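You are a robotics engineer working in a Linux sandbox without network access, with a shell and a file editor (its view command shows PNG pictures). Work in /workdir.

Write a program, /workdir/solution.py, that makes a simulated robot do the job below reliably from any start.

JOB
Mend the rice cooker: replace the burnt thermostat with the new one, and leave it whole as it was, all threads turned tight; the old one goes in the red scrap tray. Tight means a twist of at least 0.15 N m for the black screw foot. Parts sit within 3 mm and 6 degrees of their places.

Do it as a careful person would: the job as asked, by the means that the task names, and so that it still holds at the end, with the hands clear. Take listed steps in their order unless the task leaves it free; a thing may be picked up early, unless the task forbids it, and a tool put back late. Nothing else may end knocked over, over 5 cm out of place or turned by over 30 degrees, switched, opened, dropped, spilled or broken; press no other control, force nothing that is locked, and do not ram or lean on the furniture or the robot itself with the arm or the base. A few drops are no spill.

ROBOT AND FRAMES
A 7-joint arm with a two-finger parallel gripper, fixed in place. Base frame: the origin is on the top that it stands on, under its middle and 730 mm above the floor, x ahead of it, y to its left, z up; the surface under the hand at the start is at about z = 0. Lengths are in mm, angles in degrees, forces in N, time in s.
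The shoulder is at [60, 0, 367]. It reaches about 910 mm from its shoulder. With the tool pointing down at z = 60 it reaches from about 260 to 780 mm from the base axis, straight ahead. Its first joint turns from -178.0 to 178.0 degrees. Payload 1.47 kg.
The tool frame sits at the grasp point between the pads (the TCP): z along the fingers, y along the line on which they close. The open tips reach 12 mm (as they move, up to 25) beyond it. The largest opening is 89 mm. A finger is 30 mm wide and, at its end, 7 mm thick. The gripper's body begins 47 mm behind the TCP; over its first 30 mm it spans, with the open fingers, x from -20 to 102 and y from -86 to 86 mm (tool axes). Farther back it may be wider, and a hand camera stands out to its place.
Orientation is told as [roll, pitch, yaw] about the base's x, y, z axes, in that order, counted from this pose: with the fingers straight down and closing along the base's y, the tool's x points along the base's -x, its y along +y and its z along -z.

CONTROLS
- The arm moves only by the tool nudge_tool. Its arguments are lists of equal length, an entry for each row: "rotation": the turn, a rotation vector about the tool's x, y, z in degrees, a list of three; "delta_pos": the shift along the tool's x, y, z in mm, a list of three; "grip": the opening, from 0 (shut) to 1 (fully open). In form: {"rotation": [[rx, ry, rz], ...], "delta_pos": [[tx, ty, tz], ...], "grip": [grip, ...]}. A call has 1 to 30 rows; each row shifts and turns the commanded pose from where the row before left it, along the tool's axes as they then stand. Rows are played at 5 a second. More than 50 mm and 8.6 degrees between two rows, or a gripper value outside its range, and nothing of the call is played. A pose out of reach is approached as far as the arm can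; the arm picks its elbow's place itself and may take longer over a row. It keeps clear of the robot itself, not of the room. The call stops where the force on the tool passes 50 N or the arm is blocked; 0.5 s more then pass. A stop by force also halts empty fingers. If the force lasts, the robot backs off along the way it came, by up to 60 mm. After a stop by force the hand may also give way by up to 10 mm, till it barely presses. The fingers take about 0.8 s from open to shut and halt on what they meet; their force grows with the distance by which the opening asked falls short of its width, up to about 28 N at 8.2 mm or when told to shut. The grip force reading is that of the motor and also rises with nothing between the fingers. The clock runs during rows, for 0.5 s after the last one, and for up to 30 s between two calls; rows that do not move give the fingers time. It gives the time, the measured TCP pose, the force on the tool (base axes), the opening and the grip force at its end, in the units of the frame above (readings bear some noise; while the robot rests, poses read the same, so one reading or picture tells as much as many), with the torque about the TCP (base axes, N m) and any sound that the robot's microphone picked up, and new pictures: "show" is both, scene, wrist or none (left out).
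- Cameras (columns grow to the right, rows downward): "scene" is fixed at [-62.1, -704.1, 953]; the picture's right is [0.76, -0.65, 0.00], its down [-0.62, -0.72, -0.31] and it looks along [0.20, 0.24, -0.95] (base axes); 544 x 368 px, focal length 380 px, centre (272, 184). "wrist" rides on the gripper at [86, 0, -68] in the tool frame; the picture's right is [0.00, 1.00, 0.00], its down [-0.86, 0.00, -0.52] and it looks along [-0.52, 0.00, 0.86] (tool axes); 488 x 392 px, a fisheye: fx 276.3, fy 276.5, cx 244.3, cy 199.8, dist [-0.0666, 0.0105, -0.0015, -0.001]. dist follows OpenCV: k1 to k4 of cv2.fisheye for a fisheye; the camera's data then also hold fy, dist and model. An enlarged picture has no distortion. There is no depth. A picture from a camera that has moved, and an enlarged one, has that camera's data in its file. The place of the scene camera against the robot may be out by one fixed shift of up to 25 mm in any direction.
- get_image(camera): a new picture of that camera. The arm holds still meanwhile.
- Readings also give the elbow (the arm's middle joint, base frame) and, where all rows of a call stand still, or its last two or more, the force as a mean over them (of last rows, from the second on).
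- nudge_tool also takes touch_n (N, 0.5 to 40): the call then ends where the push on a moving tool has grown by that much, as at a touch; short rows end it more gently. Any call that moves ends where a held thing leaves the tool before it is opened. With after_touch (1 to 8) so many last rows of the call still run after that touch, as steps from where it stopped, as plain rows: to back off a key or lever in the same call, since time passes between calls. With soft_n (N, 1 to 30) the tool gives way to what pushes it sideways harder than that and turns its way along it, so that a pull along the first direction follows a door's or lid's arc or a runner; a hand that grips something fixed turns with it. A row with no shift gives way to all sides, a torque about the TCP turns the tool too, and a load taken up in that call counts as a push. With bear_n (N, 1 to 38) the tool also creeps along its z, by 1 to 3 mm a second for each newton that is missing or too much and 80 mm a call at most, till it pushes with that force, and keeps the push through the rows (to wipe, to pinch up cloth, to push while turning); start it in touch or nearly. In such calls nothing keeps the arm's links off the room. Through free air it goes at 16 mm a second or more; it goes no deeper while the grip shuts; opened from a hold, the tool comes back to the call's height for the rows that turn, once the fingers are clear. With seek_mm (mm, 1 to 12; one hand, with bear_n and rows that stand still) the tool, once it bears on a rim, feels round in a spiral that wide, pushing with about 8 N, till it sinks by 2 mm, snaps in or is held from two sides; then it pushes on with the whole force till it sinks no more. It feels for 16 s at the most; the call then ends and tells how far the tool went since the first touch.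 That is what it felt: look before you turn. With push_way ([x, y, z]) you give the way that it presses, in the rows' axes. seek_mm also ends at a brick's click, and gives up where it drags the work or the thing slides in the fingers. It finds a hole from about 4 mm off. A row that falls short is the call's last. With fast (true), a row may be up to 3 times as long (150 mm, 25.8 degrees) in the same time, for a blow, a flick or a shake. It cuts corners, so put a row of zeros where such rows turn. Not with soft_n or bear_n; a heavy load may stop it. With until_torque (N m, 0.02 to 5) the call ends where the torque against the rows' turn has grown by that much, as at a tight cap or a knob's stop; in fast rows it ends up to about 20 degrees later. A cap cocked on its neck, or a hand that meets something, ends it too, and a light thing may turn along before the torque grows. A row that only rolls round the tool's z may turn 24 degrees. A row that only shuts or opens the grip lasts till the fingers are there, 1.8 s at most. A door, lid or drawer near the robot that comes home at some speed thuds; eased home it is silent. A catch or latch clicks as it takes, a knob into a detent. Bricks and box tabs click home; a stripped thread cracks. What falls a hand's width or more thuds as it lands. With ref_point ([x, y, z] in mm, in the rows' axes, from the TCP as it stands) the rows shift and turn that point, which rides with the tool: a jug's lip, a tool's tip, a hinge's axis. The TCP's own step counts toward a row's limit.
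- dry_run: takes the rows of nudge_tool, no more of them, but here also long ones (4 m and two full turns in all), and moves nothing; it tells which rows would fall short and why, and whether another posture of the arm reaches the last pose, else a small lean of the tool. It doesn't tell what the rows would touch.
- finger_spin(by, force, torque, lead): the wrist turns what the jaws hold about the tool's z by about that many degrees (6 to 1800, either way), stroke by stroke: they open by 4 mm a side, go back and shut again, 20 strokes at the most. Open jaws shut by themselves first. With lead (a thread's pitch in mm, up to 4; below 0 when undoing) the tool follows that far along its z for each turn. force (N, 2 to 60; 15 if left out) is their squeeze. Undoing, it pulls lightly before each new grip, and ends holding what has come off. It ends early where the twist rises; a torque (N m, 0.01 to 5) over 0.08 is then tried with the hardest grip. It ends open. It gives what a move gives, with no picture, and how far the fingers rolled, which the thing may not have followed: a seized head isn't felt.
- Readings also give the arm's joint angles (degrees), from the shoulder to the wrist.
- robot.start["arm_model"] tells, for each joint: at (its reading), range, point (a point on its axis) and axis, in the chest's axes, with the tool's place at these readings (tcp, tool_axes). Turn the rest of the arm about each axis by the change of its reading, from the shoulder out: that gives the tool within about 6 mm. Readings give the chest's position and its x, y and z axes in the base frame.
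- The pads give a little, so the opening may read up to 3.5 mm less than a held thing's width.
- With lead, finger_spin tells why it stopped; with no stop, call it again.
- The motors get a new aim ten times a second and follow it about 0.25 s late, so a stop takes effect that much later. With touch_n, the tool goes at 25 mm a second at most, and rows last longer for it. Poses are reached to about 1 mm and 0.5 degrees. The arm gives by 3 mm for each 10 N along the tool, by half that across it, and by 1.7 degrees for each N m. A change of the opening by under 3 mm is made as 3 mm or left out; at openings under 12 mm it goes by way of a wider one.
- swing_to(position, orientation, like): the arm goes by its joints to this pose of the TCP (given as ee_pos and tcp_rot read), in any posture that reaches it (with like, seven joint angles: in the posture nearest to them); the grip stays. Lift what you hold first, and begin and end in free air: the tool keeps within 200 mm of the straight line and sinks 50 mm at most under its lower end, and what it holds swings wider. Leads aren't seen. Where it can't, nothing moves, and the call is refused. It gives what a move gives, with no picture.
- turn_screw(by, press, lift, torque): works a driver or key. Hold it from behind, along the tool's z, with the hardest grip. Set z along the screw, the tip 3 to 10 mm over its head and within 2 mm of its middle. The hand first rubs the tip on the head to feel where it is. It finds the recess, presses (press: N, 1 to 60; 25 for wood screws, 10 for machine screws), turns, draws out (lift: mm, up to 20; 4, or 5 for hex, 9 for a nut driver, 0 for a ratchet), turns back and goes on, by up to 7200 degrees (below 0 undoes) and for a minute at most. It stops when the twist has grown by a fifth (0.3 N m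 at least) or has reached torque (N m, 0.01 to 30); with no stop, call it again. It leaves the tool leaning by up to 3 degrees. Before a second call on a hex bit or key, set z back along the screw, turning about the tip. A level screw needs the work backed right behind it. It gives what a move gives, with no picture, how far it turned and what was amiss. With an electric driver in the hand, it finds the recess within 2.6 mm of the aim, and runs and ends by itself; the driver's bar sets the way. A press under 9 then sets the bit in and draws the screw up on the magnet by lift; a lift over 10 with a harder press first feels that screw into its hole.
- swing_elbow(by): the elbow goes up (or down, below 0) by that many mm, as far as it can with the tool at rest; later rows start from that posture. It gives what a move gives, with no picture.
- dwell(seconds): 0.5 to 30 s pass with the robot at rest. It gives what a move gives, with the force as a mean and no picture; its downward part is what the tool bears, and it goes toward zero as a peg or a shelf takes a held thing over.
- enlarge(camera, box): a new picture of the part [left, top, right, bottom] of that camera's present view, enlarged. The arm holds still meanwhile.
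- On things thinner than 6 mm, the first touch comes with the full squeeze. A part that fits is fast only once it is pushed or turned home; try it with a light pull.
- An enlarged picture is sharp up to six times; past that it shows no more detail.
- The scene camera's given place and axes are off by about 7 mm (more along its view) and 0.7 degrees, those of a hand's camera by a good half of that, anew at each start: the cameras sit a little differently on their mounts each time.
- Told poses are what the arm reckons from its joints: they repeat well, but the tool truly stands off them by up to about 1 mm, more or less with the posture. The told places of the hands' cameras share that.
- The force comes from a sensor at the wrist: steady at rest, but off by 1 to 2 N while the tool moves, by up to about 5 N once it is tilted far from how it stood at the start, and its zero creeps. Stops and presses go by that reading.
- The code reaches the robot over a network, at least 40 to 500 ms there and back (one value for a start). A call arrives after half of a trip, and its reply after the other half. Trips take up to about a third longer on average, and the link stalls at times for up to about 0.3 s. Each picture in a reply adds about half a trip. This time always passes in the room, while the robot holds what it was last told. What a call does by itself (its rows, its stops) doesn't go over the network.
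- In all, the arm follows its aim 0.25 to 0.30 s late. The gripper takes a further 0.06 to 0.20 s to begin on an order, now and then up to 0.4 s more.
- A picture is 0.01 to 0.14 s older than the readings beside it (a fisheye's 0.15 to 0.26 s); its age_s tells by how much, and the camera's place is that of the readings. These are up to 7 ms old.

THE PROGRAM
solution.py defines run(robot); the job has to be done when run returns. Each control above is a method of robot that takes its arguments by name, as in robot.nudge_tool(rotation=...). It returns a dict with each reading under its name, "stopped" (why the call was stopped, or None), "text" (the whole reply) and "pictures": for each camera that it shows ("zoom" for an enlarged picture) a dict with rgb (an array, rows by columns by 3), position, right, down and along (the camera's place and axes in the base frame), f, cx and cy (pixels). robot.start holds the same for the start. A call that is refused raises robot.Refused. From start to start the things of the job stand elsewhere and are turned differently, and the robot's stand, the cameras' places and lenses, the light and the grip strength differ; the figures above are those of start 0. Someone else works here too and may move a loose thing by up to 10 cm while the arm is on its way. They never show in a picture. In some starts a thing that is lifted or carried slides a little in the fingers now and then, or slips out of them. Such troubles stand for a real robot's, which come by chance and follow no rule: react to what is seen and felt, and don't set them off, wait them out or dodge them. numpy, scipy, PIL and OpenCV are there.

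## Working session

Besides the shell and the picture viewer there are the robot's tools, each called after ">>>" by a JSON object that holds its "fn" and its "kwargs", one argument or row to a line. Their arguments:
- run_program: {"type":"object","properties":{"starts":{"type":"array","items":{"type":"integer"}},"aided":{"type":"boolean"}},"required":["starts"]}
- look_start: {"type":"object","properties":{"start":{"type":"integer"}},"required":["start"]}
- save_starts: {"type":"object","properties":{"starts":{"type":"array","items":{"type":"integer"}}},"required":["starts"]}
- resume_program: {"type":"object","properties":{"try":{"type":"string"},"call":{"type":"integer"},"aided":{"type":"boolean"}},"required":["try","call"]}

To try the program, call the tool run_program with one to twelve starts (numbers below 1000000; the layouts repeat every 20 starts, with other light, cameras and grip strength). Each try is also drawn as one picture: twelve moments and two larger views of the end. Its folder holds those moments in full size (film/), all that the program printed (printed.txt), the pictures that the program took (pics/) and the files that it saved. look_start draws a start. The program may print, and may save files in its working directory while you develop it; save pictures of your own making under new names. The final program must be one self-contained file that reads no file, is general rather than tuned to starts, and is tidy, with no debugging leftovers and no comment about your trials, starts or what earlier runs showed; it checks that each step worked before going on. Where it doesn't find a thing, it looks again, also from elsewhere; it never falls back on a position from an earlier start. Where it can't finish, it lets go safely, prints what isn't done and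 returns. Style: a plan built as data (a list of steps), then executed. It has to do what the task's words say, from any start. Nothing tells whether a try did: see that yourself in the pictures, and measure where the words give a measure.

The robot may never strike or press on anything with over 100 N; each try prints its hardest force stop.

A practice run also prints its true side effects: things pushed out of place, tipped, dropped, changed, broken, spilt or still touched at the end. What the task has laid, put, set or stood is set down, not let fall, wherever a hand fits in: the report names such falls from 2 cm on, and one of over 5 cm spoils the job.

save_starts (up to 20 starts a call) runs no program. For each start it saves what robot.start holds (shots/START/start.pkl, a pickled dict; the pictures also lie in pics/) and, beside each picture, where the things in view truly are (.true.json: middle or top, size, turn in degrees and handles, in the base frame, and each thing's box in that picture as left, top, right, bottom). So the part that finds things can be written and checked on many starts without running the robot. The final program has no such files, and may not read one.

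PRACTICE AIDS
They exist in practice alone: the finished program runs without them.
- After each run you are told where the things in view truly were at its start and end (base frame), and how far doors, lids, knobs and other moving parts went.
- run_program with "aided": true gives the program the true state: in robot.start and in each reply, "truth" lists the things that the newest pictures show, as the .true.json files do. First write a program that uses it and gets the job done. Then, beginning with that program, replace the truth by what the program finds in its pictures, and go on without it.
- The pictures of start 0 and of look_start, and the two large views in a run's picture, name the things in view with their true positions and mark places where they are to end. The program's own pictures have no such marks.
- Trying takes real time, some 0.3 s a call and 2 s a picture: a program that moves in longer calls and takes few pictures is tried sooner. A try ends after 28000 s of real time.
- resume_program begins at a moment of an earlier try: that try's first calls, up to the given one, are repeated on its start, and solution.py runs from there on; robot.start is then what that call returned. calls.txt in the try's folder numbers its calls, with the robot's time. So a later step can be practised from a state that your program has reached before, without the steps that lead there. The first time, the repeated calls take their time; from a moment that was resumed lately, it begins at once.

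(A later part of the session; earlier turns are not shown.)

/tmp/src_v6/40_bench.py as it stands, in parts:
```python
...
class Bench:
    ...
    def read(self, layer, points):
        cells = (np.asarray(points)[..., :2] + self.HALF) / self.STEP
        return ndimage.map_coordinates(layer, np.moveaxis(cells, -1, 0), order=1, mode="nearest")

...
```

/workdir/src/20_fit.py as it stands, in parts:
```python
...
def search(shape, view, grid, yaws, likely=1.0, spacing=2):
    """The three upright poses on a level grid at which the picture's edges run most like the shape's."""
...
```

```bash
cd /workdir && cat src/00_head.py src/40_bench.py
```

```text
"""Replaces the burnt thermostat of an upturned rice cooker. Lengths are in mm, angles in degrees, forces in N.

The hand camera is first calibrated on the vent slots of the base shell. Every part is then found by fitting its
edges to a fresh picture, set down by touch, and looked at again before the next step of PLAN begins.
"""
import contextlib
import itertools
import math
from collections import namedtuple
from dataclasses import dataclass, replace

import cv2
import numpy as np
from scipy import ndimage
from scipy.optimize import least_squares
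from scipy.spatial.transform import Rotation

PLAN = [
    ("survey", "bench"),
    ("take_off", "foot 1"),
    ("take_off", "foot 2"),
    ("take_off", "foot 3"),
    ("take_off", "shell"),
    ("take_off", "bridge"),
    ("take_off", "spring"),
    ("scrap", "burnt thermostat"),
    ("put_in", "new thermostat"),
    ("put_in", "spring"),
    ("clip_on", "bridge"),
    ("put_in", "shell"),
    ("screw_on", "foot 1"),
    ("screw_on", "foot 2"),
    ("screw_on", "foot 3"),
    ("scrap", "burnt thermostat"),
]
ATTEMPTS = 7

# The robot.
SHOULDER = np.array([60.0, 0.0, 367.0])
ARM_LENGTH = 632.0      # shoulder to wrist, short of a full stretch
WRIST_OFFSET = 76.0     # from the wrist's bend to the tool's axis
WRIST_TO_TCP = 247.0
NEAREST = 215.0         # least distance of the TCP from the first joint's axis
STAND_HALF_WIDTH = 170.0
ROLL_RANGE = 155.0
STROKE_END = 143.0      # wrist roll at either end of a screwing stroke
FULL_OPENING = 88.7
NARROW_GAP = 6.0        # how much wider than a part the fingers open where room is short
FISHEYE_RADIUS = 262
STIFFNESS = 3.3         # N for each mm that the arm gives along the tool
TRAVEL_HEIGHT = 180.0
SWING_HEIGHT = 260.0
SURVEY_HEIGHT = 330.0
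GRASP_TILTS = (0, 12, 18, 24, 30, 36, 42, -15, -28)
BACKWARD_TILT = -30.0   # as far as the hand can lean at the table with its camera beneath

# The cooker, upside down in its cradle, and the tray.
CLAMP_TOP = 30.0
THERMOSTAT_SEAT = 64.0
HEATER_PLATE = 72.0
SPRING_SEAT = 86.0
BRIDGE_SEAT = 99.0
SHELL_SEAT = 89.0
FOOT_SEAT = 112.0
STUD_CIRCLE = 60.0
CLEAR_OF_COOKER = 150.0
THREAD_PITCH = 1.0
SEATING_PLAY = 1.8
TIGHT = 0.27            # N m
TRAY_FLOOR = 4.0


# ---------------------------------------------------------------- the bench


class Bench:
    """A map of the bare table, and the columns that stand on it."""
    STEP, HALF = 5.0, 1100.0

    def __init__(self):
        self.grid = plane((0, 0), self.HALF, self.STEP, 0)
        self.bare = np.zeros(self.grid.shape[:2], bool)
        self.depth, self.top = np.zeros(self.bare.shape), np.zeros(self.bare.shape)
        self.tint = 0.0

    def add(self, view):
        table, uv = bare_table(view), view.project(self.grid)
        if table.any():
            self.tint = redness(np.median(view.smooth[table > 0], axis=0))
        near = np.linalg.norm(self.grid - view.place, axis=-1) < 2 * view.place[2]
        self.open_up(near & view.sees(uv) & (sample(table, uv) > 0))

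    def know(self, xy, radius):
        """Takes a known thing off the map; its columns stand for it from now on."""
        self.open_up(distances(self.grid, xy) < radius)

    def open_up(self, cells):
        self.bare |= cells
        bare = ndimage.binary_closing(self.bare) & (np.abs(self.grid).max(-1) > STAND_HALF_WIDTH)
        self.depth = self.STEP * (ndimage.distance_transform_edt(bare) - ndimage.distance_transform_edt(~bare))
        self.top = ndimage.binary_fill_holes(bare).astype(float)

    def read(self, layer, points):
        cells = (np.asarray(points)[..., :2] + self.HALF) / self.STEP
        return ndimage.map_coordinates(layer, np.moveaxis(cells, -1, 0), order=1, mode="nearest")

    def room(self, points):
        """The distance from anything unknown; below zero inside it."""
        return self.read(self.depth, points)

    def on_top(self, points):
        """Which points are on bare table, or have it all round them."""
        return self.read(self.top, points) > 0.5


def redness(colour):
    return np.log((colour[..., 0] + 3) / (colour[..., 2] + 3))


def gap_to(points, columns):
    """The distance of each point from the nearest of the columns."""
    x, y, radius, top = np.array(columns).T
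    aside = np.hypot(points[..., None, 0] - x, points[..., None, 1] - y) - radius
    above = points[..., None, 2] - top
    outside = np.hypot(np.maximum(aside, 0), np.maximum(above, 0))
    return (outside + np.minimum(np.maximum(aside, above), 0)).min(-1)
```

```bash
cd /workdir && cat src/50_job.py
```

```text
# ---------------------------------------------------------------- the job


class Job:
    """The steps of PLAN. Each one begins by looking, so it can be tried again whatever went wrong."""

    def __init__(self, robot):
        self.robot, self.arm, self.bench = robot, Arm(robot), Bench()
        self.cooker = None      # the pose that the shell has when it is on
        self.carried = None
        self.hold = None        # the pose of the gripped part in the tool frame
        self.kept = {}          # spots kept free for the large parts
        self.snags = []         # spots that looked free and weren't
        self.attempt = 0
        self.parts = {
            **{f"foot {k + 1}": Part(FOOT, upright(stud, FOOT_SEAT - SHELL_SEAT)) for k, stud in enumerate(STUDS)},
            "shell": Part(SHELL, upright((0, 0), 0)),
            "bridge": Part(BRIDGE, upright((0, 0), BRIDGE_SEAT - SHELL_SEAT, 90)),
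            "spring": Part(SPRING, upright((0, 0), SPRING_SEAT - SHELL_SEAT, 90)),
            "burnt thermostat": Part(BURNT_THERMOSTAT, upright((0, 0), THERMOSTAT_SEAT - SHELL_SEAT, 90)),
            "new thermostat": Part(THERMOSTAT, upright((0, 0), THERMOSTAT_SEAT - SHELL_SEAT, 90)),
            "tray": Part(TRAY)}
        self.shell, self.bridge, self.tray = (self.parts[name] for name in ("shell", "bridge", "tray"))

    def seat(self, part):
        return self.cooker @ part.seat

    # ------------------------------------------------------------ seeing

    def matches(self, kind, pose, share, view):
        """Whether a fit is good enough, lies inside the picture and has the kind's colour."""
        uv = view.project(pose.carry(kind.patches))
        red = redness(np.median(sample(view.smooth, uv), axis=0)) - self.bench.tint
        return share > kind.share and view.inside(uv).mean() > 0.8 and kind.redness[0] < red < kind.redness[1]

    def note(self, part, fits, view):
        """Takes the best of these (kind, pose, share) as how the part rests, if it is good enough."""
        best = max(fits, key=lambda result: result[2] - result[0].doubt - 0.008 * result[1].lean, default=None)
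        if best is None or not self.matches(*best, view):
            return False
        part.kind, part.pose = best[:2]
        return True

    def sight(self, part, guess, spread):
        """Takes a close picture; tells whether the part rests near the guess, and notes how."""
        view = self.arm.look_at(guess.carry([0, 0, part.kind.height / 2]), min(part.kind.radius, 65) + spread + 5)
        fits = [(kind, *best_fit(kind, guess, spread, view)) for kind in part.kinds]
        return self.note(part, [each for each in fits if gap_to(each[1].place, self.columns(part)) > -4], view)

    def sight_fallen(self, part, views):
        """Tells whether the views show the part anywhere on the cooker, level or at a slant, and notes how."""
        floors = [FOOT_SEAT] if part.sort is FOOT else [THERMOSTAT_SEAT, *np.linspace(HEATER_PLATE, BRIDGE_SEAT, 4)]
        fits = []
        for kind, floor, view in itertools.product(part.kinds, floors, views):
            grid = plane(self.cooker.place, 80, 2, floor)
            within = distances(grid, self.cooker.place) < (80 if floor >= HEATER_PLATE else 8)
            starts = search(kind.shape, view, grid, kind.yaws, within & (gap_to(grid, self.uprights(part)) > 0))
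            fits += [(kind, *fit(kind.shape, start, views, freedom))
                     for start in starts for freedom in (SLIDING, SLANTING)]
        return self.note(part, fits, views[-1])

    def scan(self, part, view):
        """Looks for a part all over the table that a wide picture shows."""
        kind, step = part.sort, 3.0 if part.sort.radius < 60 else 4.0
        grid = plane(view.place, 1.5 * view.place[2], step, 0)
        table, middle = bare_table(view), view.project(grid + [0, 0, kind.height / 2])
        off = np.linalg.norm(plane((0, 0), step * round((kind.radius + 45) / step), step, 0), axis=-1)
        collar = ((off > kind.radius + 25) & (off < kind.radius + 45)).astype(np.float32)
        bare_round = cv2.filter2D(sample(table, view.project(grid)).astype(np.float32), -1, collar / collar.sum())
        could_be = view.sees(middle) & (sample(table, middle) == 0) & (bare_round > 0.15)
        could_be[could_be] = gap_to(grid[could_be], self.columns(part)) > 0
        likely = 0.2 + bare_round
        if part.pose is not None:
            could_be &= self.bench.on_top(grid) & (distances(grid, SHOULDER) > NEAREST - 15)
            likely *= 1 + 0.5 * np.exp(-distances(grid, part.pose.place) / 150)
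        if kind is TRAY:
            could_be &= redness(sample(view.smooth, middle)) - self.bench.tint > TRAY.redness[0]
        yaws = np.arange(0, kind.period, 5) if kind.period > 90 else [0]
        return any(self.sight(part, upright(guess.place, 0, (part.pose or guess).yaw), 12)
                   for guess in search(kind.shape, view, grid, yaws, could_be * likely, 4))

    def lookouts(self, near):
        """High stances over that place, over the cooker and all round it."""
        ring_round = [self.cooker.place + 260 * heading(bearing(self.cooker.place) + k) for k in (90, -90, 45, -45, 0)]
        for k, xy in enumerate([near, self.cooker.place] + ring_round):
            out = np.array(xy[:2]) - SHOULDER[:2]
            xy = SHOULDER[:2] + out * np.clip(np.linalg.norm(out), 300, 600) / np.linalg.norm(out)
            rolls = sorted((0, 120, -120) if k < 2 else (90, -90), key=lambda roll: abs(roll - self.arm.roll))
            yield from (Stance(at(xy, SURVEY_HEIGHT), bearing(xy) - roll) for roll in rolls)

    def hunt(self, part):
        """Finds a part that isn't where it was."""
        for stance in self.lookouts(part.pose.place if part.pose else self.cooker.place):
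            self.arm.travel(stance)
            view = self.arm.look()
            self.bench.add(view)
            if self.scan(part, view):
                return
        raise Trouble("it is nowhere to be seen")

    def measure_cooker(self):
        """The arm's own errors change with its posture, so the cooker is measured from where the hand works."""
        view = self.arm.look_at(self.cooker.carry([0, 0, 15]), 90)
        pose, share = best_of(fit(shape, self.cooker, [view], SLIDING * 0.5) for shape in (VENTS, OPEN_COOKER))
        if share > 0.6:
            self.cooker = pose

    def measure_stud(self, foot):
        """The shell has play on the studs, so a foot is aimed at the tip of its own stud."""
        seat = self.seat(foot)
        pose, share = fit(STUD_TIP, seat, [self.arm.look_at(seat.place, 20)], [1.5, 1.5, 0, 0, 0, 0], (1.5, 1, 0.6))
        if share > 0.8:
            foot.seat = self.cooker.inverse() @ pose

    def over_cooker(self, part):
        """Stands over the part's seat, turned as the part is gripped; each new attempt looks from elsewhere."""
        place = at(self.seat(part).place, 190) + 25 * bool(self.attempt) * heading(100 * self.attempt)
        if part.kind is FOOT:
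            stance = Stance(place, bearing(place) - np.clip(self.arm.roll, -110, 110))
        else:
            faces = self.seat(self.bridge).yaw + np.array([0, 180])
            stance = min((Stance(place, face) for face in faces), key=lambda s: abs(wrist_roll(s)))
        self.arm.travel(stance)
        self.measure_cooker()

    def in_cooker(self, part):
        """Looks at a part's seat from over it; returns its pose if it is on or near the seat, else None."""
        kind, seat = part.sort, self.seat(part)
        view = self.arm.look_at(seat.carry([0, 0, kind.height / 2]), min(kind.radius, 65) + 14)
        freedom = {FOOT: ON_THREAD, SHELL: LOOSE}.get(kind, NESTED * [1, 1, 1, 1, 1, kind.period > 0])
        yaws = range(0, 90, 10) if kind.shape is THERMOSTAT.shape else [0]
        pose, share = best_of(fit(kind.shape, seat.turned(yaw), [view], freedom, (1.5, 1, 0.6)) for yaw in yaws)
        for lift in np.arange(3, kind.entry + 4, 3):
            other, other_share = fit(kind.shape, upright(seat.place, seat.place[2] + lift, pose.yaw), [view], freedom)
            if other_share > share + 0.08:
                pose, share = other, other_share
        return pose if self.matches(kind, pose, share, view) else None

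    def seated(self, part):
        """Looks whether the part sits in its place, and notes where it is if it is about there."""
        self.over_cooker(part)
        pose = self.in_cooker(part)
        if pose is None:
            return False
        part.kind, part.pose, seat = part.sort, pose, self.seat(part)
        return apart(pose.place, seat.place) < 2.6 and abs(pose.place[2] - seat.place[2]) < 2.2 and pose.lean < 4.5

    def find(self, part):
        """Looks at a part's seat and, if it isn't there, all over the cooker and the bench."""
        self.over_cooker(part)
        pose = self.in_cooker(part)
        if pose:
            part.kind, part.pose = part.sort, pose
        elif part.pose is None and (part.sort is FOOT or self.attempt < 3):
            raise Trouble("it hasn't been touched, but can't be made out in its seat")
        elif not self.retrieve(part):
            self.hunt(part)

    def locate(self, part):
        """Ends over the part, with its pose freshly seen."""
        if not part.on_bench:
            self.find(part)
            if not part.on_bench:
                return
        for _ in range(4):
            stance, before = self.grasp_stance(part), part.pose
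            self.arm.jaws(part.kind.opening)
            self.arm.travel(stance._replace(place=stance.place + [0, 0, 60]))
            if self.sight(part, before, 15):
                if apart(part.pose.place, before.place) < 10:
                    return
            elif not self.scan(part, self.arm.look()):
                self.hunt(part)
        raise Trouble("it can't be made out from close by")

    def check_hold(self):
        """Measures how the carried part now lies in the fingers."""
        kind, tool = self.carried.kind, self.arm.tool
        guess = tool @ self.hold
        view = self.arm.look_at(guess.carry([0, 0, kind.height / 2]), min(kind.radius, 60) + 10)
        freedom = IN_FINGERS * [1, 1, 1, 1, 1, kind.period > 0]
        fits = [fit(kind.shape, guess.moved([0, 0, -slide]), [view], freedom, (2, 1, 0.6), tool.axes)
                for slide in np.arange(0, 13, 2.5)]
        pose, share = max(fits, key=lambda result: result[1] - 0.01 * np.linalg.norm(result[0].place - guess.place))
        if share > 0.7 * kind.share:
            self.hold = tool.inverse() @ pose

    # ------------------------------------------------------------ choosing where the hand goes

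    def fixed(self, rows):
        """Columns of the cooker in the base frame."""
        return [(*self.cooker.carry([x, y, 0])[:2], radius, top) for x, y, radius, top in rows]

    def columns(self, without):
        """What stands on the bench besides that part and what it holds."""
        others = [part for part in self.parts.values() if part is not without and part.on_bench]
        if without is self.tray:
            others = [part for part in others if not self.in_tray(part)]
        return self.fixed(CRADLE) + [row for part in others for row in part.columns()]

    def uprights(self, fallen):
        """What stands round a part that has fallen on to the cooker."""
        rows = {FOOT: ON_SHELL, SPRING: ON_PLATE + STACK[:1], BRIDGE: ON_PLATE + STACK}
        return self.fixed(rows.get(fallen.sort, ON_PLATE))

    def clearance(self, stance, points, columns):
        """How well those points of the hand keep off known and unknown things; -inf where they would hit."""
        hand = stance.place + points @ attitude(stance.face, stance.tilt).T
        gap = gap_to(hand, columns).min()
        return min(3 * gap, self.bench.room(hand).min() + 15, 45) if gap > -1 else -math.inf

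    def easiest(self, stances, part, bonus=lambda stance: 0):
        """Of the stances in reach, the one that best keeps the hand clear and turns it least; None if there's none."""
        points, columns = hand_points(part.kind.opening), self.columns(part)

        def merit(stance):
            roll = wrist_roll(stance)
            effort = 0.02 * abs(roll - self.arm.roll) + 0.1 * max(0, abs(roll) - 110) + 0.8 * abs(stance.tilt)
            return self.clearance(stance, points, columns) - effort + bonus(stance)

        best = max(filter(reachable, stances), key=merit, default=None)
        return best if best and merit(best) > -math.inf else None

    def seatings(self, part, hold):
        """The stances in reach that put a part, held like that, into its seat."""
        seat, line_up = self.seat(part), self.seat(self.bridge).yaw
        step = {FOOT: 5, THERMOSTAT: 90, SPRING: 180}.get(part.kind, 360)
        stances = [placing(hold, seat.turned(yaw)) for yaw in range(0, 360, step)]
        return [stance for stance in stances if reachable(stance) and abs(stance.tilt) < 9
                and abs(wrap(stance.face - line_up, 180)) <= part.kind.window]

    def grasp_stance(self, part):
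        """How to grip a part on the bench: if it can be, so that the same grip puts it into its seat."""
        stances = [stance for tilt in GRASP_TILTS for stance in grasps(part.kind, part.pose, tilt)]
        stance = self.easiest(stances, part, lambda stance: 20 * (
            stance.tilt == 0 and bool(self.seatings(part, holding(stance, part.pose)))))
        if stance is None:
            raise Trouble("the hand can't get at it")
        return stance

    def cramped_grasp(self, part):
        """How to grip a part that lies on the cooker, with the fingers barely open: (stance, width)."""
        kind, uprights, options = part.kind, self.uprights(part), []
        ways = [(0, kind.width)] + [(90, part.sort.height)] * (kind.period == 360 and not kind.nudge)
        asides = range(-30, 31, 6) if part.sort is BRIDGE else range(-9, 10, 3)
        for (across, width), tilt in itertools.product(ways, (0, 15, -15)):
            points = hand_points(width + NARROW_GAP)
            for middle, aside, lift in itertools.product(grasps(kind, part.pose, tilt, across), asides, (0, 4)):
                along = part.pose.axes[:, 0] if part.sort is BRIDGE else heading(middle.face)
                stance = middle._replace(place=middle.place + aside * along + [0, 0, lift])
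                if reachable(stance):
                    awkward = 0.3 * abs(aside) + 0.5 * lift + 0.3 * abs(tilt)
                    options.append((min(self.clearance(stance, points, uprights), 9) - awkward, stance, width))
        merit, stance, width = max(options, key=lambda option: option[0])
        if merit == -math.inf:
            raise Trouble("it has fallen where the hand can't get at it")
        return stance, width

    def free_spot(self, part):
        """The bare place nearest the cooker with room for the part and the hand. The large parts choose first."""
        radius, grid, taken = part.kind.radius, plane(self.cooker.place, 550, 10, 0), self.columns(part) + self.snags
< truncated lines 264-431 >
...ld):
                    self.carry(self.seating(part), part.kind.entry + 22)
                    if self.seatings(part, self.hold):
                        return
                self.park()
        raise Trouble("it can't be gripped as its seat needs it")

    def seating(self, part):
        best_roll, stances = -STROKE_END if part.kind is FOOT else 0, self.seatings(part, self.hold)
        if not stances:
            raise Trouble("it has turned in the fingers")
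        return min(stances, key=lambda stance: abs(wrist_roll(stance) - best_roll))

    def short_of_seat(self, part):
        return (self.arm.tool @ self.hold).place[2] - self.seat(part).place[2] - part.kind.stop

    def insert(self, part):
        """Lowers the carried part into its seat, feeling about if it stops short."""
        arm = self.arm
        for _ in range(3):
            if part.kind is not SHELL:
                self.measure_cooker()
            stance = self.seating(part)
            arm.settle(stance._replace(place=stance.place + [0, 0, part.kind.entry + 3]))
            if not arm.lower(stance.place[2] - 7):
                raise Trouble("it meets no seat")
            for remedy in (self.check_hold, arm.seek, self.check_hold):
                if self.short_of_seat(part) > SEATING_PLAY:
                    remedy()
            if self.short_of_seat(part) <= SEATING_PLAY:
                return
            arm.shift([0, 0, 25], pace=5, wait=1)
            self.check_hold()
        raise Trouble("it doesn't go into its seat")

    # ------------------------------------------------------------ threads

    def threaded(self):
        """Tries the gripped foot with a light pull."""
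        arm, start, height = self.arm, self.arm.aim, self.arm.tool.place[2]
        for _ in range(5):
            arm.shift([0, 0, 2.0], wait=2)
            if arm.push < -3.5:
                arm.play([start])
                return True
            if arm.tool.place[2] > height + 2.2:
                break
        return False

    def fresh_grip(self, foot, roll):
        """Opens, rolls the wrist back to that angle and shuts again, level with the foot."""
        arm = self.arm
        arm.jaws(FOOT.opening)
        arm.spin(roll - arm.roll, arm.tool.place[2] - foot.pose.place[2] - FOOT.grip_height)
        arm.clasp(FOOT.width)

    def stroke(self, foot, roll, **options):
        """Turns the gripped foot until the wrist has that angle, following the thread."""
        arm, before = self.arm, self.arm.roll
        left = max(0.0, foot.pose.place[2] - FOOT_SEAT)
        ended = arm.spin(roll - before, min(left, (roll - before) / 360 * THREAD_PITCH), **options)
        turned = (arm.roll if ended else roll) - before
        foot.pose = foot.pose.moved([0, 0, -min(left, turned / 360 * THREAD_PITCH)])
        return ended

    def unscrew(self, foot):
        for _ in range(16):
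            if self.stroke(foot, -STROKE_END):
                raise Trouble("the foot is stuck")
            if not self.threaded():
                return
            self.fresh_grip(foot, STROKE_END)
        raise Trouble("the foot doesn't come off its thread")

    def start_thread(self, foot):
        """Sets the carried foot on its stud and turns it. It isn't let go before the thread holds it."""
        for _ in range(3):
            self.insert(foot)
            foot.pose = self.seat(foot).moved([0, 0, FOOT.stop])
            self.arm.shift([0, 0, -1.0])
            self.stroke(foot, STROKE_END, until_torque=0.15)
            if self.threaded():
                self.carried = None
                return
            self.arm.shift([0, 0, 25], pace=5, wait=1)
            self.check_hold()
        raise Trouble("the thread doesn't take")

    def screw_home(self, foot):
        """Turns the gripped foot down its stud until it is tight, slowly near the end."""
        for _ in range(30):
            if self.arm.roll > STROKE_END - 60:
                self.fresh_grip(foot, -STROKE_END)
            pace = 23.9 if foot.pose.place[2] > FOOT_SEAT + 1.4 else 9.6
            if self.stroke(foot, STROKE_END, pace=pace, until_torque=0.14) and self.tighten():
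                return
        raise Trouble("the foot doesn't get tight")

    def tighten(self):
        """Goes on in small turns while the twist builds up; tells whether it got tight."""
        twists = [self.arm.now["wrist_torque"][2]]
        for _ in range(18):
            if self.arm.roll > ROLL_RANGE:
                return False
            self.arm.spin(3.5)
            twists.append(self.arm.now["wrist_torque"][2])
            if np.mean(twists[-2:]) > TIGHT:
                return True
            if len(twists) > 4 and max(twists[-4:]) < 0.08:
                return False
        return np.mean(sorted(twists)[-4:]) > 0.75 * TIGHT

    # ------------------------------------------------------------ the steps

    def cooker_guess(self):
        """Roughly where the cooker is: from the first pictures, else by looking round from high up."""
        views = [View(self.robot.start["pictures"]["scene"]), self.arm.view(self.robot.start["pictures"]["wrist"])]
        if self.attempt < 2:
            found = sorted((guess for view in views for guess in cooker_guesses(view)), key=lambda guess: -guess[0])
            if found and found[0][0] > 0.58 - 0.1 * self.attempt:
                return found[0]
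        first = bearing(self.robot.start["ee_pos"])
        for swing in (0, 35, 70, -35, -70, 105, -105):
            if abs(first + swing) < 150:
                self.arm.travel(Stance(at(SHOULDER + 430 * heading(first + swing), SURVEY_HEIGHT + 40), first + swing))
                found = cooker_guesses(self.arm.look())
                if found and found[0][0] > 0.55:
                    return found[0]
        raise Trouble("the cooker is nowhere to be seen")

    def survey(self, _):
        """Finds the cooker, calibrates the hand camera on it, maps the table and finds the tray and the new part."""
        arm, (_, xy, yaw) = self.arm, self.cooker_guess()
        guess, wide, close, poses = upright(xy, SHELL_SEAT, yaw), [], [], []
        rolls = np.array([120, 0, -120]) * (1 if arm.roll > 0 else -1)
        for height, roll in [(SURVEY_HEIGHT, roll) for roll in rolls] + [(190, roll) for roll in rolls[::-1]]:
            face, high = bearing(xy) - roll, height == SURVEY_HEIGHT
            arm.travel(Stance(at(guess.place, height) + 20 * high * heading(face), face))
            if high:
                wide.append(arm.look())
            view = arm.look_at(guess.carry([0, 0, 23]), 115 if high else 85)
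            starts = search(CLOSED_SHELL, view, plane(guess.place, 18 if poses else 48, 1.5, SHELL_SEAT),
                            guess.yaw + np.arange(-12, 12.1, 2))
            pose, share = best_of((fit(CLOSED_SHELL, start, [view], [3, 3, 6, 0, 0, 3]) for start in starts), (None, 0))
            if share > 0.55:
                close.append(view)
                poses.append(fit(VENTS, pose, [view], LOOSE, (1, 0.6))[0])
                guess = upright(np.mean([pose.place for pose in poses], 0), SHELL_SEAT, pose.yaw)
            elif not poses:
                raise Trouble("the cooker isn't where it seemed to be")
        mount, cooker, discord = calibrate(VENTS, poses, close)
        if len(poses) < 4 or discord > 2:
            raise Trouble("the hand camera can't be calibrated")
        arm.mount = mount
        for view in wide:
            view.remount(mount)
            self.bench.add(view)
        self.cooker = right_way_round(cooker, wide)
        self.bench.know(cooker.place, 142)
        for part in (self.tray, self.parts["new thermostat"]):
            self.hunt(part)
            self.bench.know(part.pose.place, part.kind.radius + 22)

    def take_off(self, part):
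        if not part.on_bench:
            self.find(part)
        if not part.on_bench:
            self.pick(part)
            self.park()

    def in_tray(self, part):
        x, y, z = self.tray.pose.inverse().carry(part.pose.place)
        return abs(x) < 48 and abs(y) < 36 and z < 10

    def look_at_tray(self):
        """Stands over the tray, wherever it now is."""
        for _ in range(3):
            centre = at(self.tray.pose.place, TRAVEL_HEIGHT + 10)
            stance = self.easiest([Stance(centre + back * heading(face), face, tilt) for face in range(0, 360, 15)
                                   for back, tilt in ((-25, 0), (-55, 0), (-110, 20), (-160, 35))], self.tray)
            if stance:
                self.arm.travel(stance)
                if self.sight(self.tray, self.tray.pose, 15):
                    return
            self.hunt(self.tray)
        raise Trouble("the tray can't be made out")

    def lies_in_tray(self, part):
        self.look_at_tray()
        return self.sight(part, self.tray.pose.moved([0, 0, TRAY_FLOOR]), 39) and self.in_tray(part)

    def scrap(self, part):
        if part.pose is not None and self.lies_in_tray(part):
            return
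        self.locate(part)
        self.pick(part)
        self.look_at_tray()
        self.check_hold()
        options = []
        for along, yaw in itertools.product((0, -14, 14), range(0, 360, 10)):
            level = placing(self.hold, self.tray.pose @ upright((along, 0), TRAY_FLOOR, yaw))
            for lean in range(0, 40, 5):
                axes, rim = attitude(level.face, level.tilt + lean), part.kind.radius * math.sin(math.radians(lean))
                middle = self.tray.pose.carry([along, 0, TRAY_FLOOR + rim])
                options.append(Stance(middle - axes @ self.hold.place, level.face, level.tilt + lean))
        stance = self.easiest(options, part)
        if stance is None:
            raise Trouble("the tray is out of reach")
        self.arm.travel(stance._replace(place=stance.place + [0, 0, 40]))
        if not self.set_down(stance):
            raise Trouble("it doesn't get down into the tray")
        part.pose = upright(self.release(part.kind.width + 8).place, TRAY_FLOOR)
        if not self.lies_in_tray(part):
            raise Trouble("it isn't seen in the tray")

    def put_in(self, part):
        if self.seated(part):
            return
        self.fetch(part)
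        self.insert(part)
        part.pose = self.release()
        if not self.seated(part):
            raise Trouble("it doesn't sit in its place")

    def press_home(self):
        """Pushes down harder and harder; tells whether there was a click."""
        arm = self.arm
        for _ in range(16):
            if "snap" in arm.heard or arm.push > 38 or arm.shift([0, 0, -1.2], wait=1):
                break
        arm.unload()
        return "snap" in arm.heard

    def clip_on(self, part):
        """Presses the bridge on while holding it or, if it slides in the pads, with the fingertips."""
        arm = self.arm
        self.fetch(part)
        arm.heard = ""
        self.insert(part)
        clicked = self.press_home()
        part.pose = self.release()
        if not clicked:
            arm.shift([0, 0, 22])
            arm.jaws(9)
            clicked = arm.lower(BRIDGE_SEAT + fingertip(9)) and self.press_home()
        if not clicked:
            raise Trouble("it didn't click")
        if not self.seated(part):
            raise Trouble("it doesn't sit in its place")

    def screw_on(self, foot):
        self.over_cooker(foot)
        pose = self.in_cooker(foot)
        if pose:
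            foot.kind, foot.pose = FOOT, pose
            self.grip(foot, Stance(pose.place + [0, 0, FOOT.grip_height], bearing(pose.place) + STROKE_END))
        else:
            self.measure_stud(foot)
            self.fetch(foot)
            self.start_thread(foot)
        self.screw_home(foot)
        self.arm.jaws(FOOT.opening)
        if not self.seated(foot):
            self.take_off(foot)
            raise Trouble("it went tight before it was down")

    def recover(self):
        """Frees the hand: what it carries is set down, what is fast is let go."""
        arm = self.arm
        try:
            if self.carried and arm.held:
                self.park()
        except Trouble as trouble:
            print(f"  setting it down: {trouble}")
        if self.carried and not arm.held:
            lost = arm.tool @ self.hold
            self.carried.kind, self.carried.pose = self.carried.sort, upright(lost.place, TRAVEL_HEIGHT, lost.yaw)
        elif self.carried:
            arm.lower(20, pace=4)
        self.carried = None
        arm.unload()
        arm.jaws(max(arm.opening, arm.now["grip_width"] + 9))
        arm.shift([0, 0, max(1, TRAVEL_HEIGHT - arm.aim.place[2])])

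    def do(self, action, name):
        """Carries out one step; tells whether it is done."""
        part = self.parts.get(name)
        for self.attempt in range(ATTEMPTS):
            try:
                if self.attempt > 1 and part and part.on_bench:
                    self.make_room(part)
                getattr(self, action)(part)
                return True
            except (Trouble, self.robot.Refused) as trouble:
                print(f"{action} {name}: {trouble}")
                self.recover()
        return False


def grasps(kind, pose, tilt, across=0):
    """The stances with that tilt from which a part can be gripped."""
    cos, sin = math.cos(math.radians(tilt)), math.sin(math.radians(tilt))
    height = max(kind.grip_height, fingertip(kind.width) * cos + 15 * abs(sin) + 2.5)
    faces = pose.yaw + across + np.arange(0, 360, 180 if kind.period >= 180 else 10)
    return [Stance(pose.place - 12 * sin * heading(face) + [0, 0, height], face, tilt) for face in faces]


def holding(stance, pose):
    """The pose that a part has in the tool frame when it is gripped from that stance."""
    return Pose(stance.place, attitude(stance.face, stance.tilt)).inverse() @ pose


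def placing(hold, pose):
    """The stance that brings a part, held like that, to the pose."""
    face, tilt = face_and_tilt(pose.axes @ hold.axes.T)
    tilt = tilt if abs(tilt) > 1.5 else 0.0
    return Stance(pose.place - attitude(face, tilt) @ hold.place, face, tilt)


def tipping(kind, place):
    """The stances in which an overturned part at that place is gripped, and let go a quarter turn nearer to upright."""
    def stance(tilt, height):
        tips = place.carry([kind.handle, 0, height])
        return Stance(tips - fingertip(kind.width) * attitude(place.yaw, tilt)[:, 2], place.yaw, tilt)

    return stance(BACKWARD_TILT, 10), stance(kind.righting, kind.radius + kind.handle)


def run(robot):
    job = Job(robot)
    for number, (action, name) in enumerate(PLAN):
        if not job.do(action, name):
            print("Not done:", "; ".join(f"{action} {name}" for action, name in PLAN[number:]))
            break
    else:
        print("The rice cooker is mended.")
    job.arm.shift([0, 0, max(1, SURVEY_HEIGHT - job.arm.aim.place[2])])
```

```bash
cd /workdir && sed -n 262,435p src/50_job.py; cat /tmp/extra*.py 2>/dev/null | head -80; ls /tmp/*.py; ls -d tries/* | tail -8
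```

```text
        """The bare place nearest the cooker with room for the part and the hand. The large parts choose first."""
        radius, grid, taken = part.kind.radius, plane(self.cooker.place, 550, 10, 0), self.columns(part) + self.snags
        for large in (self.shell, self.bridge):
            if large.sort.radius > part.sort.radius and not large.on_bench:
                if large not in self.kept:
                    self.kept[large] = self.free_spot(large)
                taken.append((*self.kept[large], large.sort.radius, 9))
        reach = distances(grid, SHOULDER)
        way = distances(grid, self.cooker.place)
        route = np.min([self.bench.room(grid + k * (at(self.cooker.place, 0) - grid)) for k in np.arange(0, 1, 0.1)], 0)
        margins = [  # what there is, the least that will do, and what is ample
            (gap_to(grid, taken) - radius, 10, {SHELL: 25, BRIDGE: 30}.get(part.sort, 45)),
            (self.bench.room(grid), radius + 8, max(radius + 20, 90)),
            (route, 45, 90), (way, 160, 200), (reach, 245, 275), (-reach, -680, -640)]
        ease = np.min([(value - least) / (ample - least) for value, least, ample in margins], 0)
        best = np.unravel_index(np.argmax(400 * np.minimum(ease, 1) - way), way.shape)
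        if ease[best] < 0:
            raise Trouble("there is no room to set it down")
        return grid[best][:2]

    def turning_place(self, part):
        """Where and which way an overturned part has to lie for the hand to have the most room to tip it up."""
        hands, columns = [hand_points(part.kind.opening, wrist) for wrist in (False, True)], self.columns(part)
        grid = plane(self.cooker.place, 400, 25, 0).reshape(-1, 3)
        reach = distances(grid, SHOULDER)
        room = np.minimum(gap_to(grid, columns + self.snags), self.bench.room(grid)) - part.kind.radius
        places = [upright(spot, 0, bearing(spot) + aside) for spot in grid[(reach > 300) & (reach < 600) & (room > 20)]
                  for aside in (-110, -90, -70, 70, 90, 110)]

        def merit(place):
            clear = min(self.clearance(stance, hand, columns) for stance, hand in zip(tipping(part.kind, place), hands))
            return clear - 0.02 * apart(place.place, self.cooker.place)

        best = max(places, key=merit, default=None)
        if best is None or merit(best) < -60:
            raise Trouble("there is no room to turn it over")
        return best

    # ------------------------------------------------------------ handling

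    def straddle(self, part, stance):
        """Comes down round a part with the fingers open."""
        arm, kind = self.arm, part.kind
        arm.jaws(kind.opening)
        if abs(wrap(stance.face - arm.stance.face)) > 12 or apart(stance.place, arm.aim.place) > 15:
            arm.go(stance._replace(place=at(stance.place, arm.aim.place[2])))
        overlap = kind.height + fingertip(kind.opening) - kind.grip_height
        arm.settle(stance._replace(place=stance.place + [0, 0, overlap + 3]))
        if arm.lower(stance.place[2], pace=4) and arm.tool.place[2] > stance.place[2] + 2.5:
            raise Trouble("the fingers met something on the way down")

    def grip(self, part, stance):
        self.straddle(part, stance)
        self.arm.clasp(part.kind.width)
        self.hold = self.arm.tool.inverse() @ part.pose
        self.hold.place[1] = 0

    def pick(self, part):
        """Takes a part that has just been seen, and lifts it free."""
        arm, kind, pose = self.arm, part.kind, part.pose
        if part.on_bench:
            self.grip(part, self.grasp_stance(part))
        else:
            face = arm.stance.face
            if kind is FOOT:
                face = bearing(pose.place) - STROKE_END
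            elif kind is BRIDGE:
                face = pose.yaw + 180 * round((face - pose.yaw) / 180)
            self.grip(part, Stance(pose.place + [0, 0, kind.grip_height], face))
            if kind is FOOT:
                self.unscrew(part)
            ended = arm.shift([0, 0, 16], pace=1.5) if kind is BRIDGE else arm.shift([0, 0, 16], pace=4, touch_n=38)
            if ended or arm.push < -15:
                raise Trouble("it doesn't come off")
        self.carried = part

    def carry(self, stance, above):
        """Brings the carried part over the place of a stance and looks at how it is held."""
        height = max(TRAVEL_HEIGHT, CLEAR_OF_COOKER + np.linalg.norm(self.hold.place))
        self.arm.travel(stance._replace(place=stance.place + [0, 0, above]), height)
        self.check_hold()

    def release(self, opening=None):
        part, self.carried = self.carried, None
        pose = self.arm.tool @ self.hold
        self.arm.jaws(opening or part.kind.opening)
        return pose

    def set_down(self, stance):
        """Lowers the carried part until it stands; tells whether it got down to where it should."""
        self.arm.go(stance._replace(place=at(stance.place, self.arm.aim.place[2])), wait=1)
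        if not self.arm.lower(stance.place[2] + 4, pace=5) and not self.arm.lower(stance.place[2] - 9):
            raise Trouble("it meets nothing to stand on")
        return self.arm.tool.place[2] < stance.place[2] + 7.5

    def put_down(self, spot, yaws):
        """Sets the carried part down there, at the easiest of these yaws; tells whether the spot was free."""
        part = self.carried
        stance = self.easiest([placing(self.hold, upright(spot, 0, yaw)) for yaw in yaws], part)
        if stance:
            target = upright(spot, 0, (Pose(stance.place, attitude(*stance[1:])) @ self.hold).yaw)
            self.carry(stance, 35)
            if self.set_down(placing(self.hold, target)):
                pose = self.release()
                part.pose = upright(pose.place, 0, pose.yaw)
                return True
        self.snags.append((*spot[:2], 35, 9))
        return False

    def park(self):
        """Sets the carried part down on a free spot."""
        if not any(self.put_down(self.free_spot(self.carried), range(0, 360, 10)) for _ in range(3)):
            raise Trouble("every spot that looked free was taken")

    def retrieve(self, part):
        """Takes a part that has fallen on to the cooker out to the bench; tells whether it was there."""
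        arm, views = self.arm, []
        arm.jaws(FULL_OPENING)
        for roll in sorted((-50, 50), key=lambda roll: abs(roll - arm.roll)):
            arm.travel(Stance(at(self.cooker.place, 220), bearing(self.cooker.place) - roll))
            views.append(arm.look_at(self.cooker.place, 90))
        if not self.sight_fallen(part, views):
            return False
        stance, width = self.cramped_grasp(part)
        part.kind = replace(part.kind, width=width, opening=width + NARROW_GAP)
        self.grip(part, stance)
        self.carried = part
        self.park()
        return True

    def turn_over(self, part):
        """Takes an overturned part a step on: to a place with room, and there a quarter turn toward upright."""
        arm, kind, place = self.arm, part.kind, self.turning_place(part)
        askew = wrap(part.pose.yaw - place.yaw, kind.period or 1)
        if apart(part.pose.place, place.place) > 20 or abs(askew) > 15:
            self.pick(part)
            if not self.put_down(place.place, place.yaw + np.arange(0, 360, kind.period or 10)):
                self.park()
            return
        first, last = tipping(kind, upright(part.pose.place, 0, place.yaw + askew))
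        self.grip(part, first)
        self.carried = part
        arm.travel(last._replace(place=last.place + [0, 0, 15]), last.place[2] + 45)
        if not arm.lower(last.place[2] - 20, pace=3):
            raise Trouble("it meets nothing to stand on")
        arm.shift([0, 0, 1.5])
        self.release()
        arm.rest(5)

    def make_room(self, part):
        """Takes away the loose parts that lie close by this one."""
        for other in self.parts.values():
            if other not in (part, self.tray) and other.on_bench:
                if gap_to(np.array(part.columns())[:, :3] * [1, 1, 0], other.columns()).min() < 35:
                    self.locate(other)
                    self.pick(other)
                    self.park()

    def fetch(self, part):
        """Ends with the part in the fingers, held so that it can go into its seat, and over that seat."""
        for _ in range(7):
            self.locate(part)
            if part.kind.nudge:
                self.straddle(part, self.grasp_stance(part))
                self.arm.shift(part.kind.nudge * heading(part.pose.yaw + 90), pace=2, wait=2)
            elif part.kind.righting:
                self.turn_over(part)
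            else:
                self.pick(part)
                if self.seatings(part, self.hold):
                    self.carry(self.seating(part), part.kind.entry + 22)
                    if self.seatings(part, self.hold):
                        return
                self.park()
def run(robot):
    def show(tag, o):
        print(tag, o['ee_pos'], o['tcp_rot'], np.round(o['joint angles']).tolist(), o['elbow'], o['grip_width'], o['t'], (o.get('stopped') or '')[:150])
    arm = Arm(robot); arm.opening = 15.5; arm.held = 27.5
    show('start', arm.now)
    home = arm.stance
    arm.rise(330)
    arm.go(arm.stance._replace(place=at(SHOULDER + 540 * heading(bearing(home.place)), 330))); show('out', arm.now)
    for k in range(2):
        arm.now = robot.swing_elbow(by=150); arm.aim = arm.tool; show('elbow', arm.now)
    arm.travel(Stance(at((-3, -270), 70), -20), 330); show('there', arm.now)
/tmp/a.py
/tmp/b.py
/tmp/b1.py
/tmp/b2.py
/tmp/cr.py
/tmp/e.py
/tmp/e1.py
/tmp/extra.py
/tmp/short.py
/tmp/t.py
/tmp/t1.py
/tmp/t2.py
/tmp/t3.py
/tmp/t4.py
/tmp/t5.py
/tmp/t6.py
/tmp/t7.py
/tmp/t8.pyls: cannot access 'tries/*': No such file or directory
```

```bash
cd /workdir && cat dev/debug.py; tail -40 solution.py; cat dev/check.py; ls
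```

```text
# ======== development instrumentation (not part of the final program)
import pickle as _pk, time as _tm, traceback as _tb
_LOG = open("log.txt", "w")
_FITS = []
_J = {}
def _log(*a):
    print(*a, file=_LOG, flush=True)
def _f(a, n=1):
    return "[" + " ".join(f"{x:.{n}f}" for x in np.ravel(a)) + "]"
def _P(p):
    return "None" if p is None else f"{_f(p.place,2)} yaw {p.yaw:.1f} lean {p.lean:.1f}"
class _D(dict):
    def __missing__(s, k):
        return next(v for q, v in s.items() if q.shape is k.shape and q.redness == k.redness)
_KN = _D({FOOT: "foot", SHELL: "shell", BRIDGE: "bridge", SPRING: "spring", THERMOSTAT: "new", BURNT_THERMOSTAT: "burnt", TRAY: "tray"})
for _k, _vs in OVERTURNED.items():
    for _v in _vs:
        if _k is not BURNT_THERMOSTAT:
            _KN[_v] = _KN[_k] + ("-side" if _v.nudge else "-lying" if _v.period == 360 else "-inv")
_TN = {"foot": "screw foot", "shell": "base shell", "bridge": "bridge", "spring": "spring", "new": "new thermo", "burnt": "burnt thermo", "tray": "scrap tray"}
def _truth(kn, near):
    ts = [t for t in _J.get("truth", []) if _TN[kn.split("-")[0]] in t["name"] or "-" in kn and kn[:3] == "new" and "thermo" in t["name"]]
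    if not ts:
        return ""
    t = min(ts, key=lambda t: apart(t.get("centre", t.get("top")), near))
    return f"TRUE {t.get('centre', t.get('top'))} z0 {t.get('foot_top_z',[0])[0]} yaw {t['yaw']} tilt {t.get('tilt')}"
class _Rob:
    def __init__(s, r):
        s.r, s.start, s.Refused, s.n = r, r.start, r.Refused, 0
    def __getattr__(s, name):
        def call(**k):
            o = getattr(s.r, name)(**k)
            s.n += 1
            if "truth" in o:
                _J["truth"] = o["truth"]
            if "ee_pos" in o:
                extra = " ".join(l for l in o["text"].splitlines() if l.startswith("heard") or "out of reach" in l)
                j = o["joint angles"]
                _log(f"   #{s.n} {name[:5]} n{len(k.get('grip', []))} t{o['t']:.0f} p{_f(o['ee_pos'])} r{_f(o['tcp_rot'])} F{_f(o.get('mean force', o['ft_force']))} Tz{o['wrist_torque'][2]} w{o['grip_width']} g{o['gripper_force']} j3 {j[2]:.0f} j7 {j[6]:.0f}",
                     {a: b for a, b in k.items() if a not in ("rotation", "delta_pos", "grip")} or "", (o["stopped"] or "")[:60], extra[:150])
            else:
                _log(f"   #{s.n} {name} {k.get('box','')}")
            _J["n"] = s.n
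            return o
        return call
_view0 = Arm.view
def _view(self, picture):
    v = _view0(self, picture)
    v.n, v.tool, v.width, v.truth = _J.get("n", 0), self.tool, self.now["grip_width"], _J.get("truth")
    return v
Arm.view = _view
_m0 = Job.matches
def _m(self, kind, pose, share, view):
    ok = _m0(self, kind, pose, share, view)
    c = np.median(sample(view.smooth, view.project(pose.carry(kind.patches))), axis=0)
    import sys
    who = sys._getframe(1).f_code.co_name
    who = sys._getframe(2).f_code.co_name if who == "note" else who
    _log(f"  SEE {who} {_KN[kind]} #{view.n} share {share:.2f} red {redness(c) - self.bench.tint:.2f} {'ok' if ok else 'NO'} {_P(pose)}", _truth(_KN[kind], pose.place))
    _FITS.append(dict(who=who, kind=_KN[kind], n=view.n, place=pose.place, axes=pose.axes, share=share, ok=ok, width=view.width, mount=self.arm.mount, truth=view.truth, cooker=(self.cooker.place, self.cooker.axes)))
    return ok
Job.matches = _m
def _wrap(name, after=None):
    f0 = getattr(Job, name)
    def f(self, *a, **k):
        nm = [n for n, p in self.parts.items() if any(p is x for x in a)]
        if after is None:
            _log(f" > {name} {nm}")
        before = self.hold
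        r = f0(self, *a, **k)
        if after:
            after(self, r, before, *a)
        return r
    setattr(Job, name, f)
for _n in ("survey", "take_off", "scrap", "put_in", "clip_on", "screw_on", "recover", "hunt", "pick", "park", "insert", "tighten", "release", "start_thread", "screw_home", "turn_over", "make_room", "retrieve"):
    _wrap(_n)
_fit0 = fit
def fit(*a, **k):
    r = _fit0(*a, **k)
    _J.setdefault("fits", []).append((r, a[2][0]))
    del _J["fits"][:-12]
    return r
def _ch(self, r, before):
    v = _J["fits"][-1][1]
    pose = self.arm.tool @ self.hold
    kn = _KN[self.carried.kind]
    share = max(x[1] for x, w in _J["fits"] if w is v)
    d = before.inverse() @ self.hold
    _log(f"  HOLD {kn} #{v.n} share {share:.2f} hold {_f(self.hold.place,2)} change {_f(self.hold.place - before.place,2)} rot {_f(Rotation.from_matrix(self.hold.axes @ before.axes.T).as_rotvec(degrees=True))} world {_P(pose)}", _truth(kn, pose.place))
    _FITS.append(dict(who="hold", kind=kn, n=v.n, place=pose.place, axes=pose.axes, share=share, ok=True, width=v.width, mount=self.arm.mount, truth=v.truth, before=(before.place, before.axes), tool=(self.arm.tool.place, self.arm.tool.axes)))
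_wrap("check_hold", _ch)
_wrap("measure_cooker", lambda self, r, b, *a: _log(f"  COOKER {_P(self.cooker)} shares {[round(x[1], 2) for x, w in _J['fits'][-2:]]}"))
_wrap("measure_stud", lambda self, r, b, *a: _log(f"  STUD {_P(a[0].seat)} share {_J['fits'][-1][0][1]:.2f}"))
_wrap("free_spot", lambda self, r, b, *a: _log(f"  SPOT {_KN[a[0].kind]} {_f(r)}"))
_wrap("seated", lambda self, r, b, *a: _log(f"  SEATED {r} {_P(self.seat(a[0]).inverse() @ a[0].pose) if a[0].pose else ''}"))
_wrap("turning_place", lambda self, r, b, *a: _log(f"  TURNPLACE {_P(r)} roll {wrap(bearing(r.place) - r.yaw):.0f} clear", [round(self.clearance(st, hand_points(a[0].kind.opening, w), self.columns(a[0]))) for st, w in zip(tipping(a[0].kind, r), (0, 1))]))
_bf0 = best_fit
def best_fit(*a):
    r = _bf0(*a)
    _J.setdefault("bf", []).append(f"{_KN[a[0]]} {r[1]:.2f}")
    return r
_wrap("sight", lambda self, r, b, *a: _log("      alts", *_J.pop("bf")) if a[0].sort in OVERTURNED else _J.pop("bf"))
_STATES = []
_do0 = Job.do
def _do(self, action, name):
    if self.cooker is not None:
        pp = lambda p: None if p is None else (p.place, p.axes)
        _STATES.append(dict(n=_J.get("n"), step=(action, name), mount=self.arm.mount, cooker=pp(self.cooker), ways=(0,), bare=np.packbits(self.bench.bare), tint=self.bench.tint,
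            parts={k: (_KN[p.kind], pp(p.pose), pp(p.seat)) for k, p in self.parts.items()}))
        _pk.dump(_STATES, open("states.pkl", "wb"))
    return _do0(self, action, name)
Job.do = _do
def _restore(robot, st):
    r = _Rob(robot)
    r.start = r.nudge_tool(rotation=[[0, 0, 0]], delta_pos=[[0, 0, 0]], grip=[robot.start.get("grip_width", 60) / 88.7], show="wrist")
    job = Job(r); up = lambda p: None if p is None else Pose(*p)
    job.arm.opening = r.start["grip_width"]
    way = upright((0, 0), 0, st["ways"][0])
    job.arm.mount, job.cooker, job.bench.tint = st["mount"], up(st["cooker"]) @ way, st["tint"]
    job.bench.open_up(np.unpackbits(st["bare"])[:job.bench.bare.size].reshape(job.bench.bare.shape) > 0)
    for k, (kn, pose, seat) in st["parts"].items():
        p = job.parts[k]; p.pose, p.seat = up(pose), seat and way.inverse() @ up(seat); p.kind = {v: q for q, v in _KN.items()}[kn]
    return job
_print0 = print
def _pr(*a, **k):
    _print0(*a, **k)
    if "file" not in k:
        _print0("!!", *a, file=_LOG, flush=True)
print = _pr
_run0 = run
def run(robot):
    t0 = _tm.process_time()
    try:
        _run0(_Rob(robot))
    except Exception:
        print(_tb.format_exc()[-900:])
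    print("cpu", round(_tm.process_time() - t0))
    _pk.dump(_FITS, open("fits.pkl", "wb"))
    """The pose that a part has in the tool frame when it is gripped from that stance."""
    return Pose(stance.place, attitude(stance.face, stance.tilt)).inverse() @ pose


def placing(hold, pose):
    """The stance that brings a part, held like that, to the pose."""
    face, tilt = face_and_tilt(pose.axes @ hold.axes.T)
    tilt = tilt if abs(tilt) > 1.5 else 0.0
    return Stance(pose.place - attitude(face, tilt) @ hold.place, face, tilt)


def tipping(kind, place):
    """The stances in which an overturned part at that place is gripped, and let go a quarter turn nearer to upright."""
    def stance(tilt, height):
        tips = place.carry([kind.handle, 0, height])
        return Stance(tips - fingertip(kind.width) * attitude(place.yaw, tilt)[:, 2], place.yaw, tilt)

    return stance(BACKWARD_TILT, 10), stance(kind.righting, kind.radius + kind.handle)


def run(robot):
    job = Job(robot)
    for number, (action, name) in enumerate(PLAN):
        if not job.do(action, name):
            print("Not done:", "; ".join(f"{action} {name}" for action, name in PLAN[number:]))
            break
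    else:
        print("The rice cooker is mended.")
    job.arm.shift([0, 0, max(1, SURVEY_HEIGHT - job.arm.aim.place[2])])
def run(robot):
    def show(tag, o):
        print(tag, o['ee_pos'], o['tcp_rot'], np.round(o['joint angles']).tolist(), o['elbow'], o['grip_width'], o['t'], (o.get('stopped') or '')[:150])
    arm = Arm(robot); arm.opening = 15.5; arm.held = 27.5
    show('start', arm.now)
    home = arm.stance
    arm.rise(330)
    arm.go(arm.stance._replace(place=at(SHOULDER + 540 * heading(bearing(home.place)), 330))); show('out', arm.now)
    for k in range(2):
        arm.now = robot.swing_elbow(by=150); arm.aim = arm.tool; show('elbow', arm.now)
    arm.travel(Stance(at((-3, -270), 70), -20), 330); show('there', arm.now)
import re,glob,sys,numpy as np
for f in sorted(glob.glob(f'/workdir/runs/{sys.argv[1]}*/log.txt')):
    L=open(f).read(); 
    tq=[max(float(x) for x in re.findall(r'Tz(\S+)',seg)) for seg in re.split(r' > screw_on',L)[1:]]
    fz=max(np.linalg.norm([float(x) for x in m.split()]) for m in re.findall(r' F\[(.*?)\]',L))
    seeks=[re.findall(r"> insert \['(.*?)'",L[:m.start()])[-1] for m in re.finditer('seek_mm',L)]
    seat=[(round(float(np.hypot(float(a),float(b))),1),round(float(c),1)) for a,b,c in re.findall(r'SEATED True \[(\S+) (\S+) (\S+)\]',L)]
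    print(f.split('/')[-2][-3:],'Tz',tq,'Fmax',round(fz),'snap',L.count('snap'),'seeks',seeks,'studs',re.findall(r'STUD .* share (\S+)',L),'worst seat',max(s[0] for s in seat),max(abs(s[1]) for s in seat),len(seat))
dev
pics
runs
shots
solution.py
src
start0
```

```bash
cd /workdir && ls runs | tail -20; python - <<'E'
import re,glob
for f in sorted(glob.glob('runs/03[25]*/log.txt')):
    L=open(f).read().splitlines()
    rows=[(i,l) for i,l in enumerate(L) if ' j3 ' in l]
    mx=max(abs(float(re.search(r' j3 (\S+)',l).group(1))) for i,l in rows)
    held=[(int(re.search(r'#(\d+)',l).group(1)),float(re.search(r' j3 (\S+)',l).group(1))) for i,l in rows if float(re.search(r' g(\S+) j3',l).group(1))>6 and abs(float(re.search(r' j3 (\S+)',l).group(1)))>70 and float(re.search(r' p\[\S+ \S+ (\S+)\]',l).group(1))>170]
    print(f.split('/')[1],mx,held[:8],sum('out of reach' in l for l in L))
E
```

```text
033_start221
033_start222
033_start223
034_start212
035_start212
035_start224
035_start225
035_start226
035_start227
035_start228
035_start229
035_start230
035_start231
035_start232
035_start233
035_start234
036_start234
037_start234
038_start234
039_start234
032_start200 120.0 [(320, 75.0), (511, -80.0), (512, -83.0), (513, -84.0)] 0
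032_start201 72.0 [] 0
032_start202 56.0 [] 0
032_start203 157.0 [(155, 132.0), (156, 147.0)] 1
032_start204 89.0 [] 0
032_start205 59.0 [] 0
032_start206 109.0 [(152, 109.0), (153, 78.0)] 0
032_start207 76.0 [] 0
032_start208 65.0 [] 0
032_start209 57.0 [] 0
032_start210 103.0 [(157, 103.0)] 0
032_start211 154.0 [] 0
035_start212 123.0 [] 0
035_start224 84.0 [(220, 75.0)] 0
035_start225 48.0 [] 0
035_start226 108.0 [] 0
035_start227 150.0 [(575, -102.0), (576, -103.0)] 0
035_start228 154.0 [(295, -130.0), (296, -124.0), (299, -115.0), (300, -137.0)] 0
035_start229 101.0 [(217, 101.0)] 0
035_start230 102.0 [(158, 102.0), (233, 86.0)] 0
035_start231 55.0 [] 0
035_start232 51.0 [] 0
035_start233 140.0 [(252, 116.0), (253, 95.0)] 0
035_start234 153.0 [(156, 110.0), (157, 114.0), (158, 122.0), (159, 121.0), (160, 120.0), (161, 119.0), (162, 118.0), (163, 117.0)] 26
```

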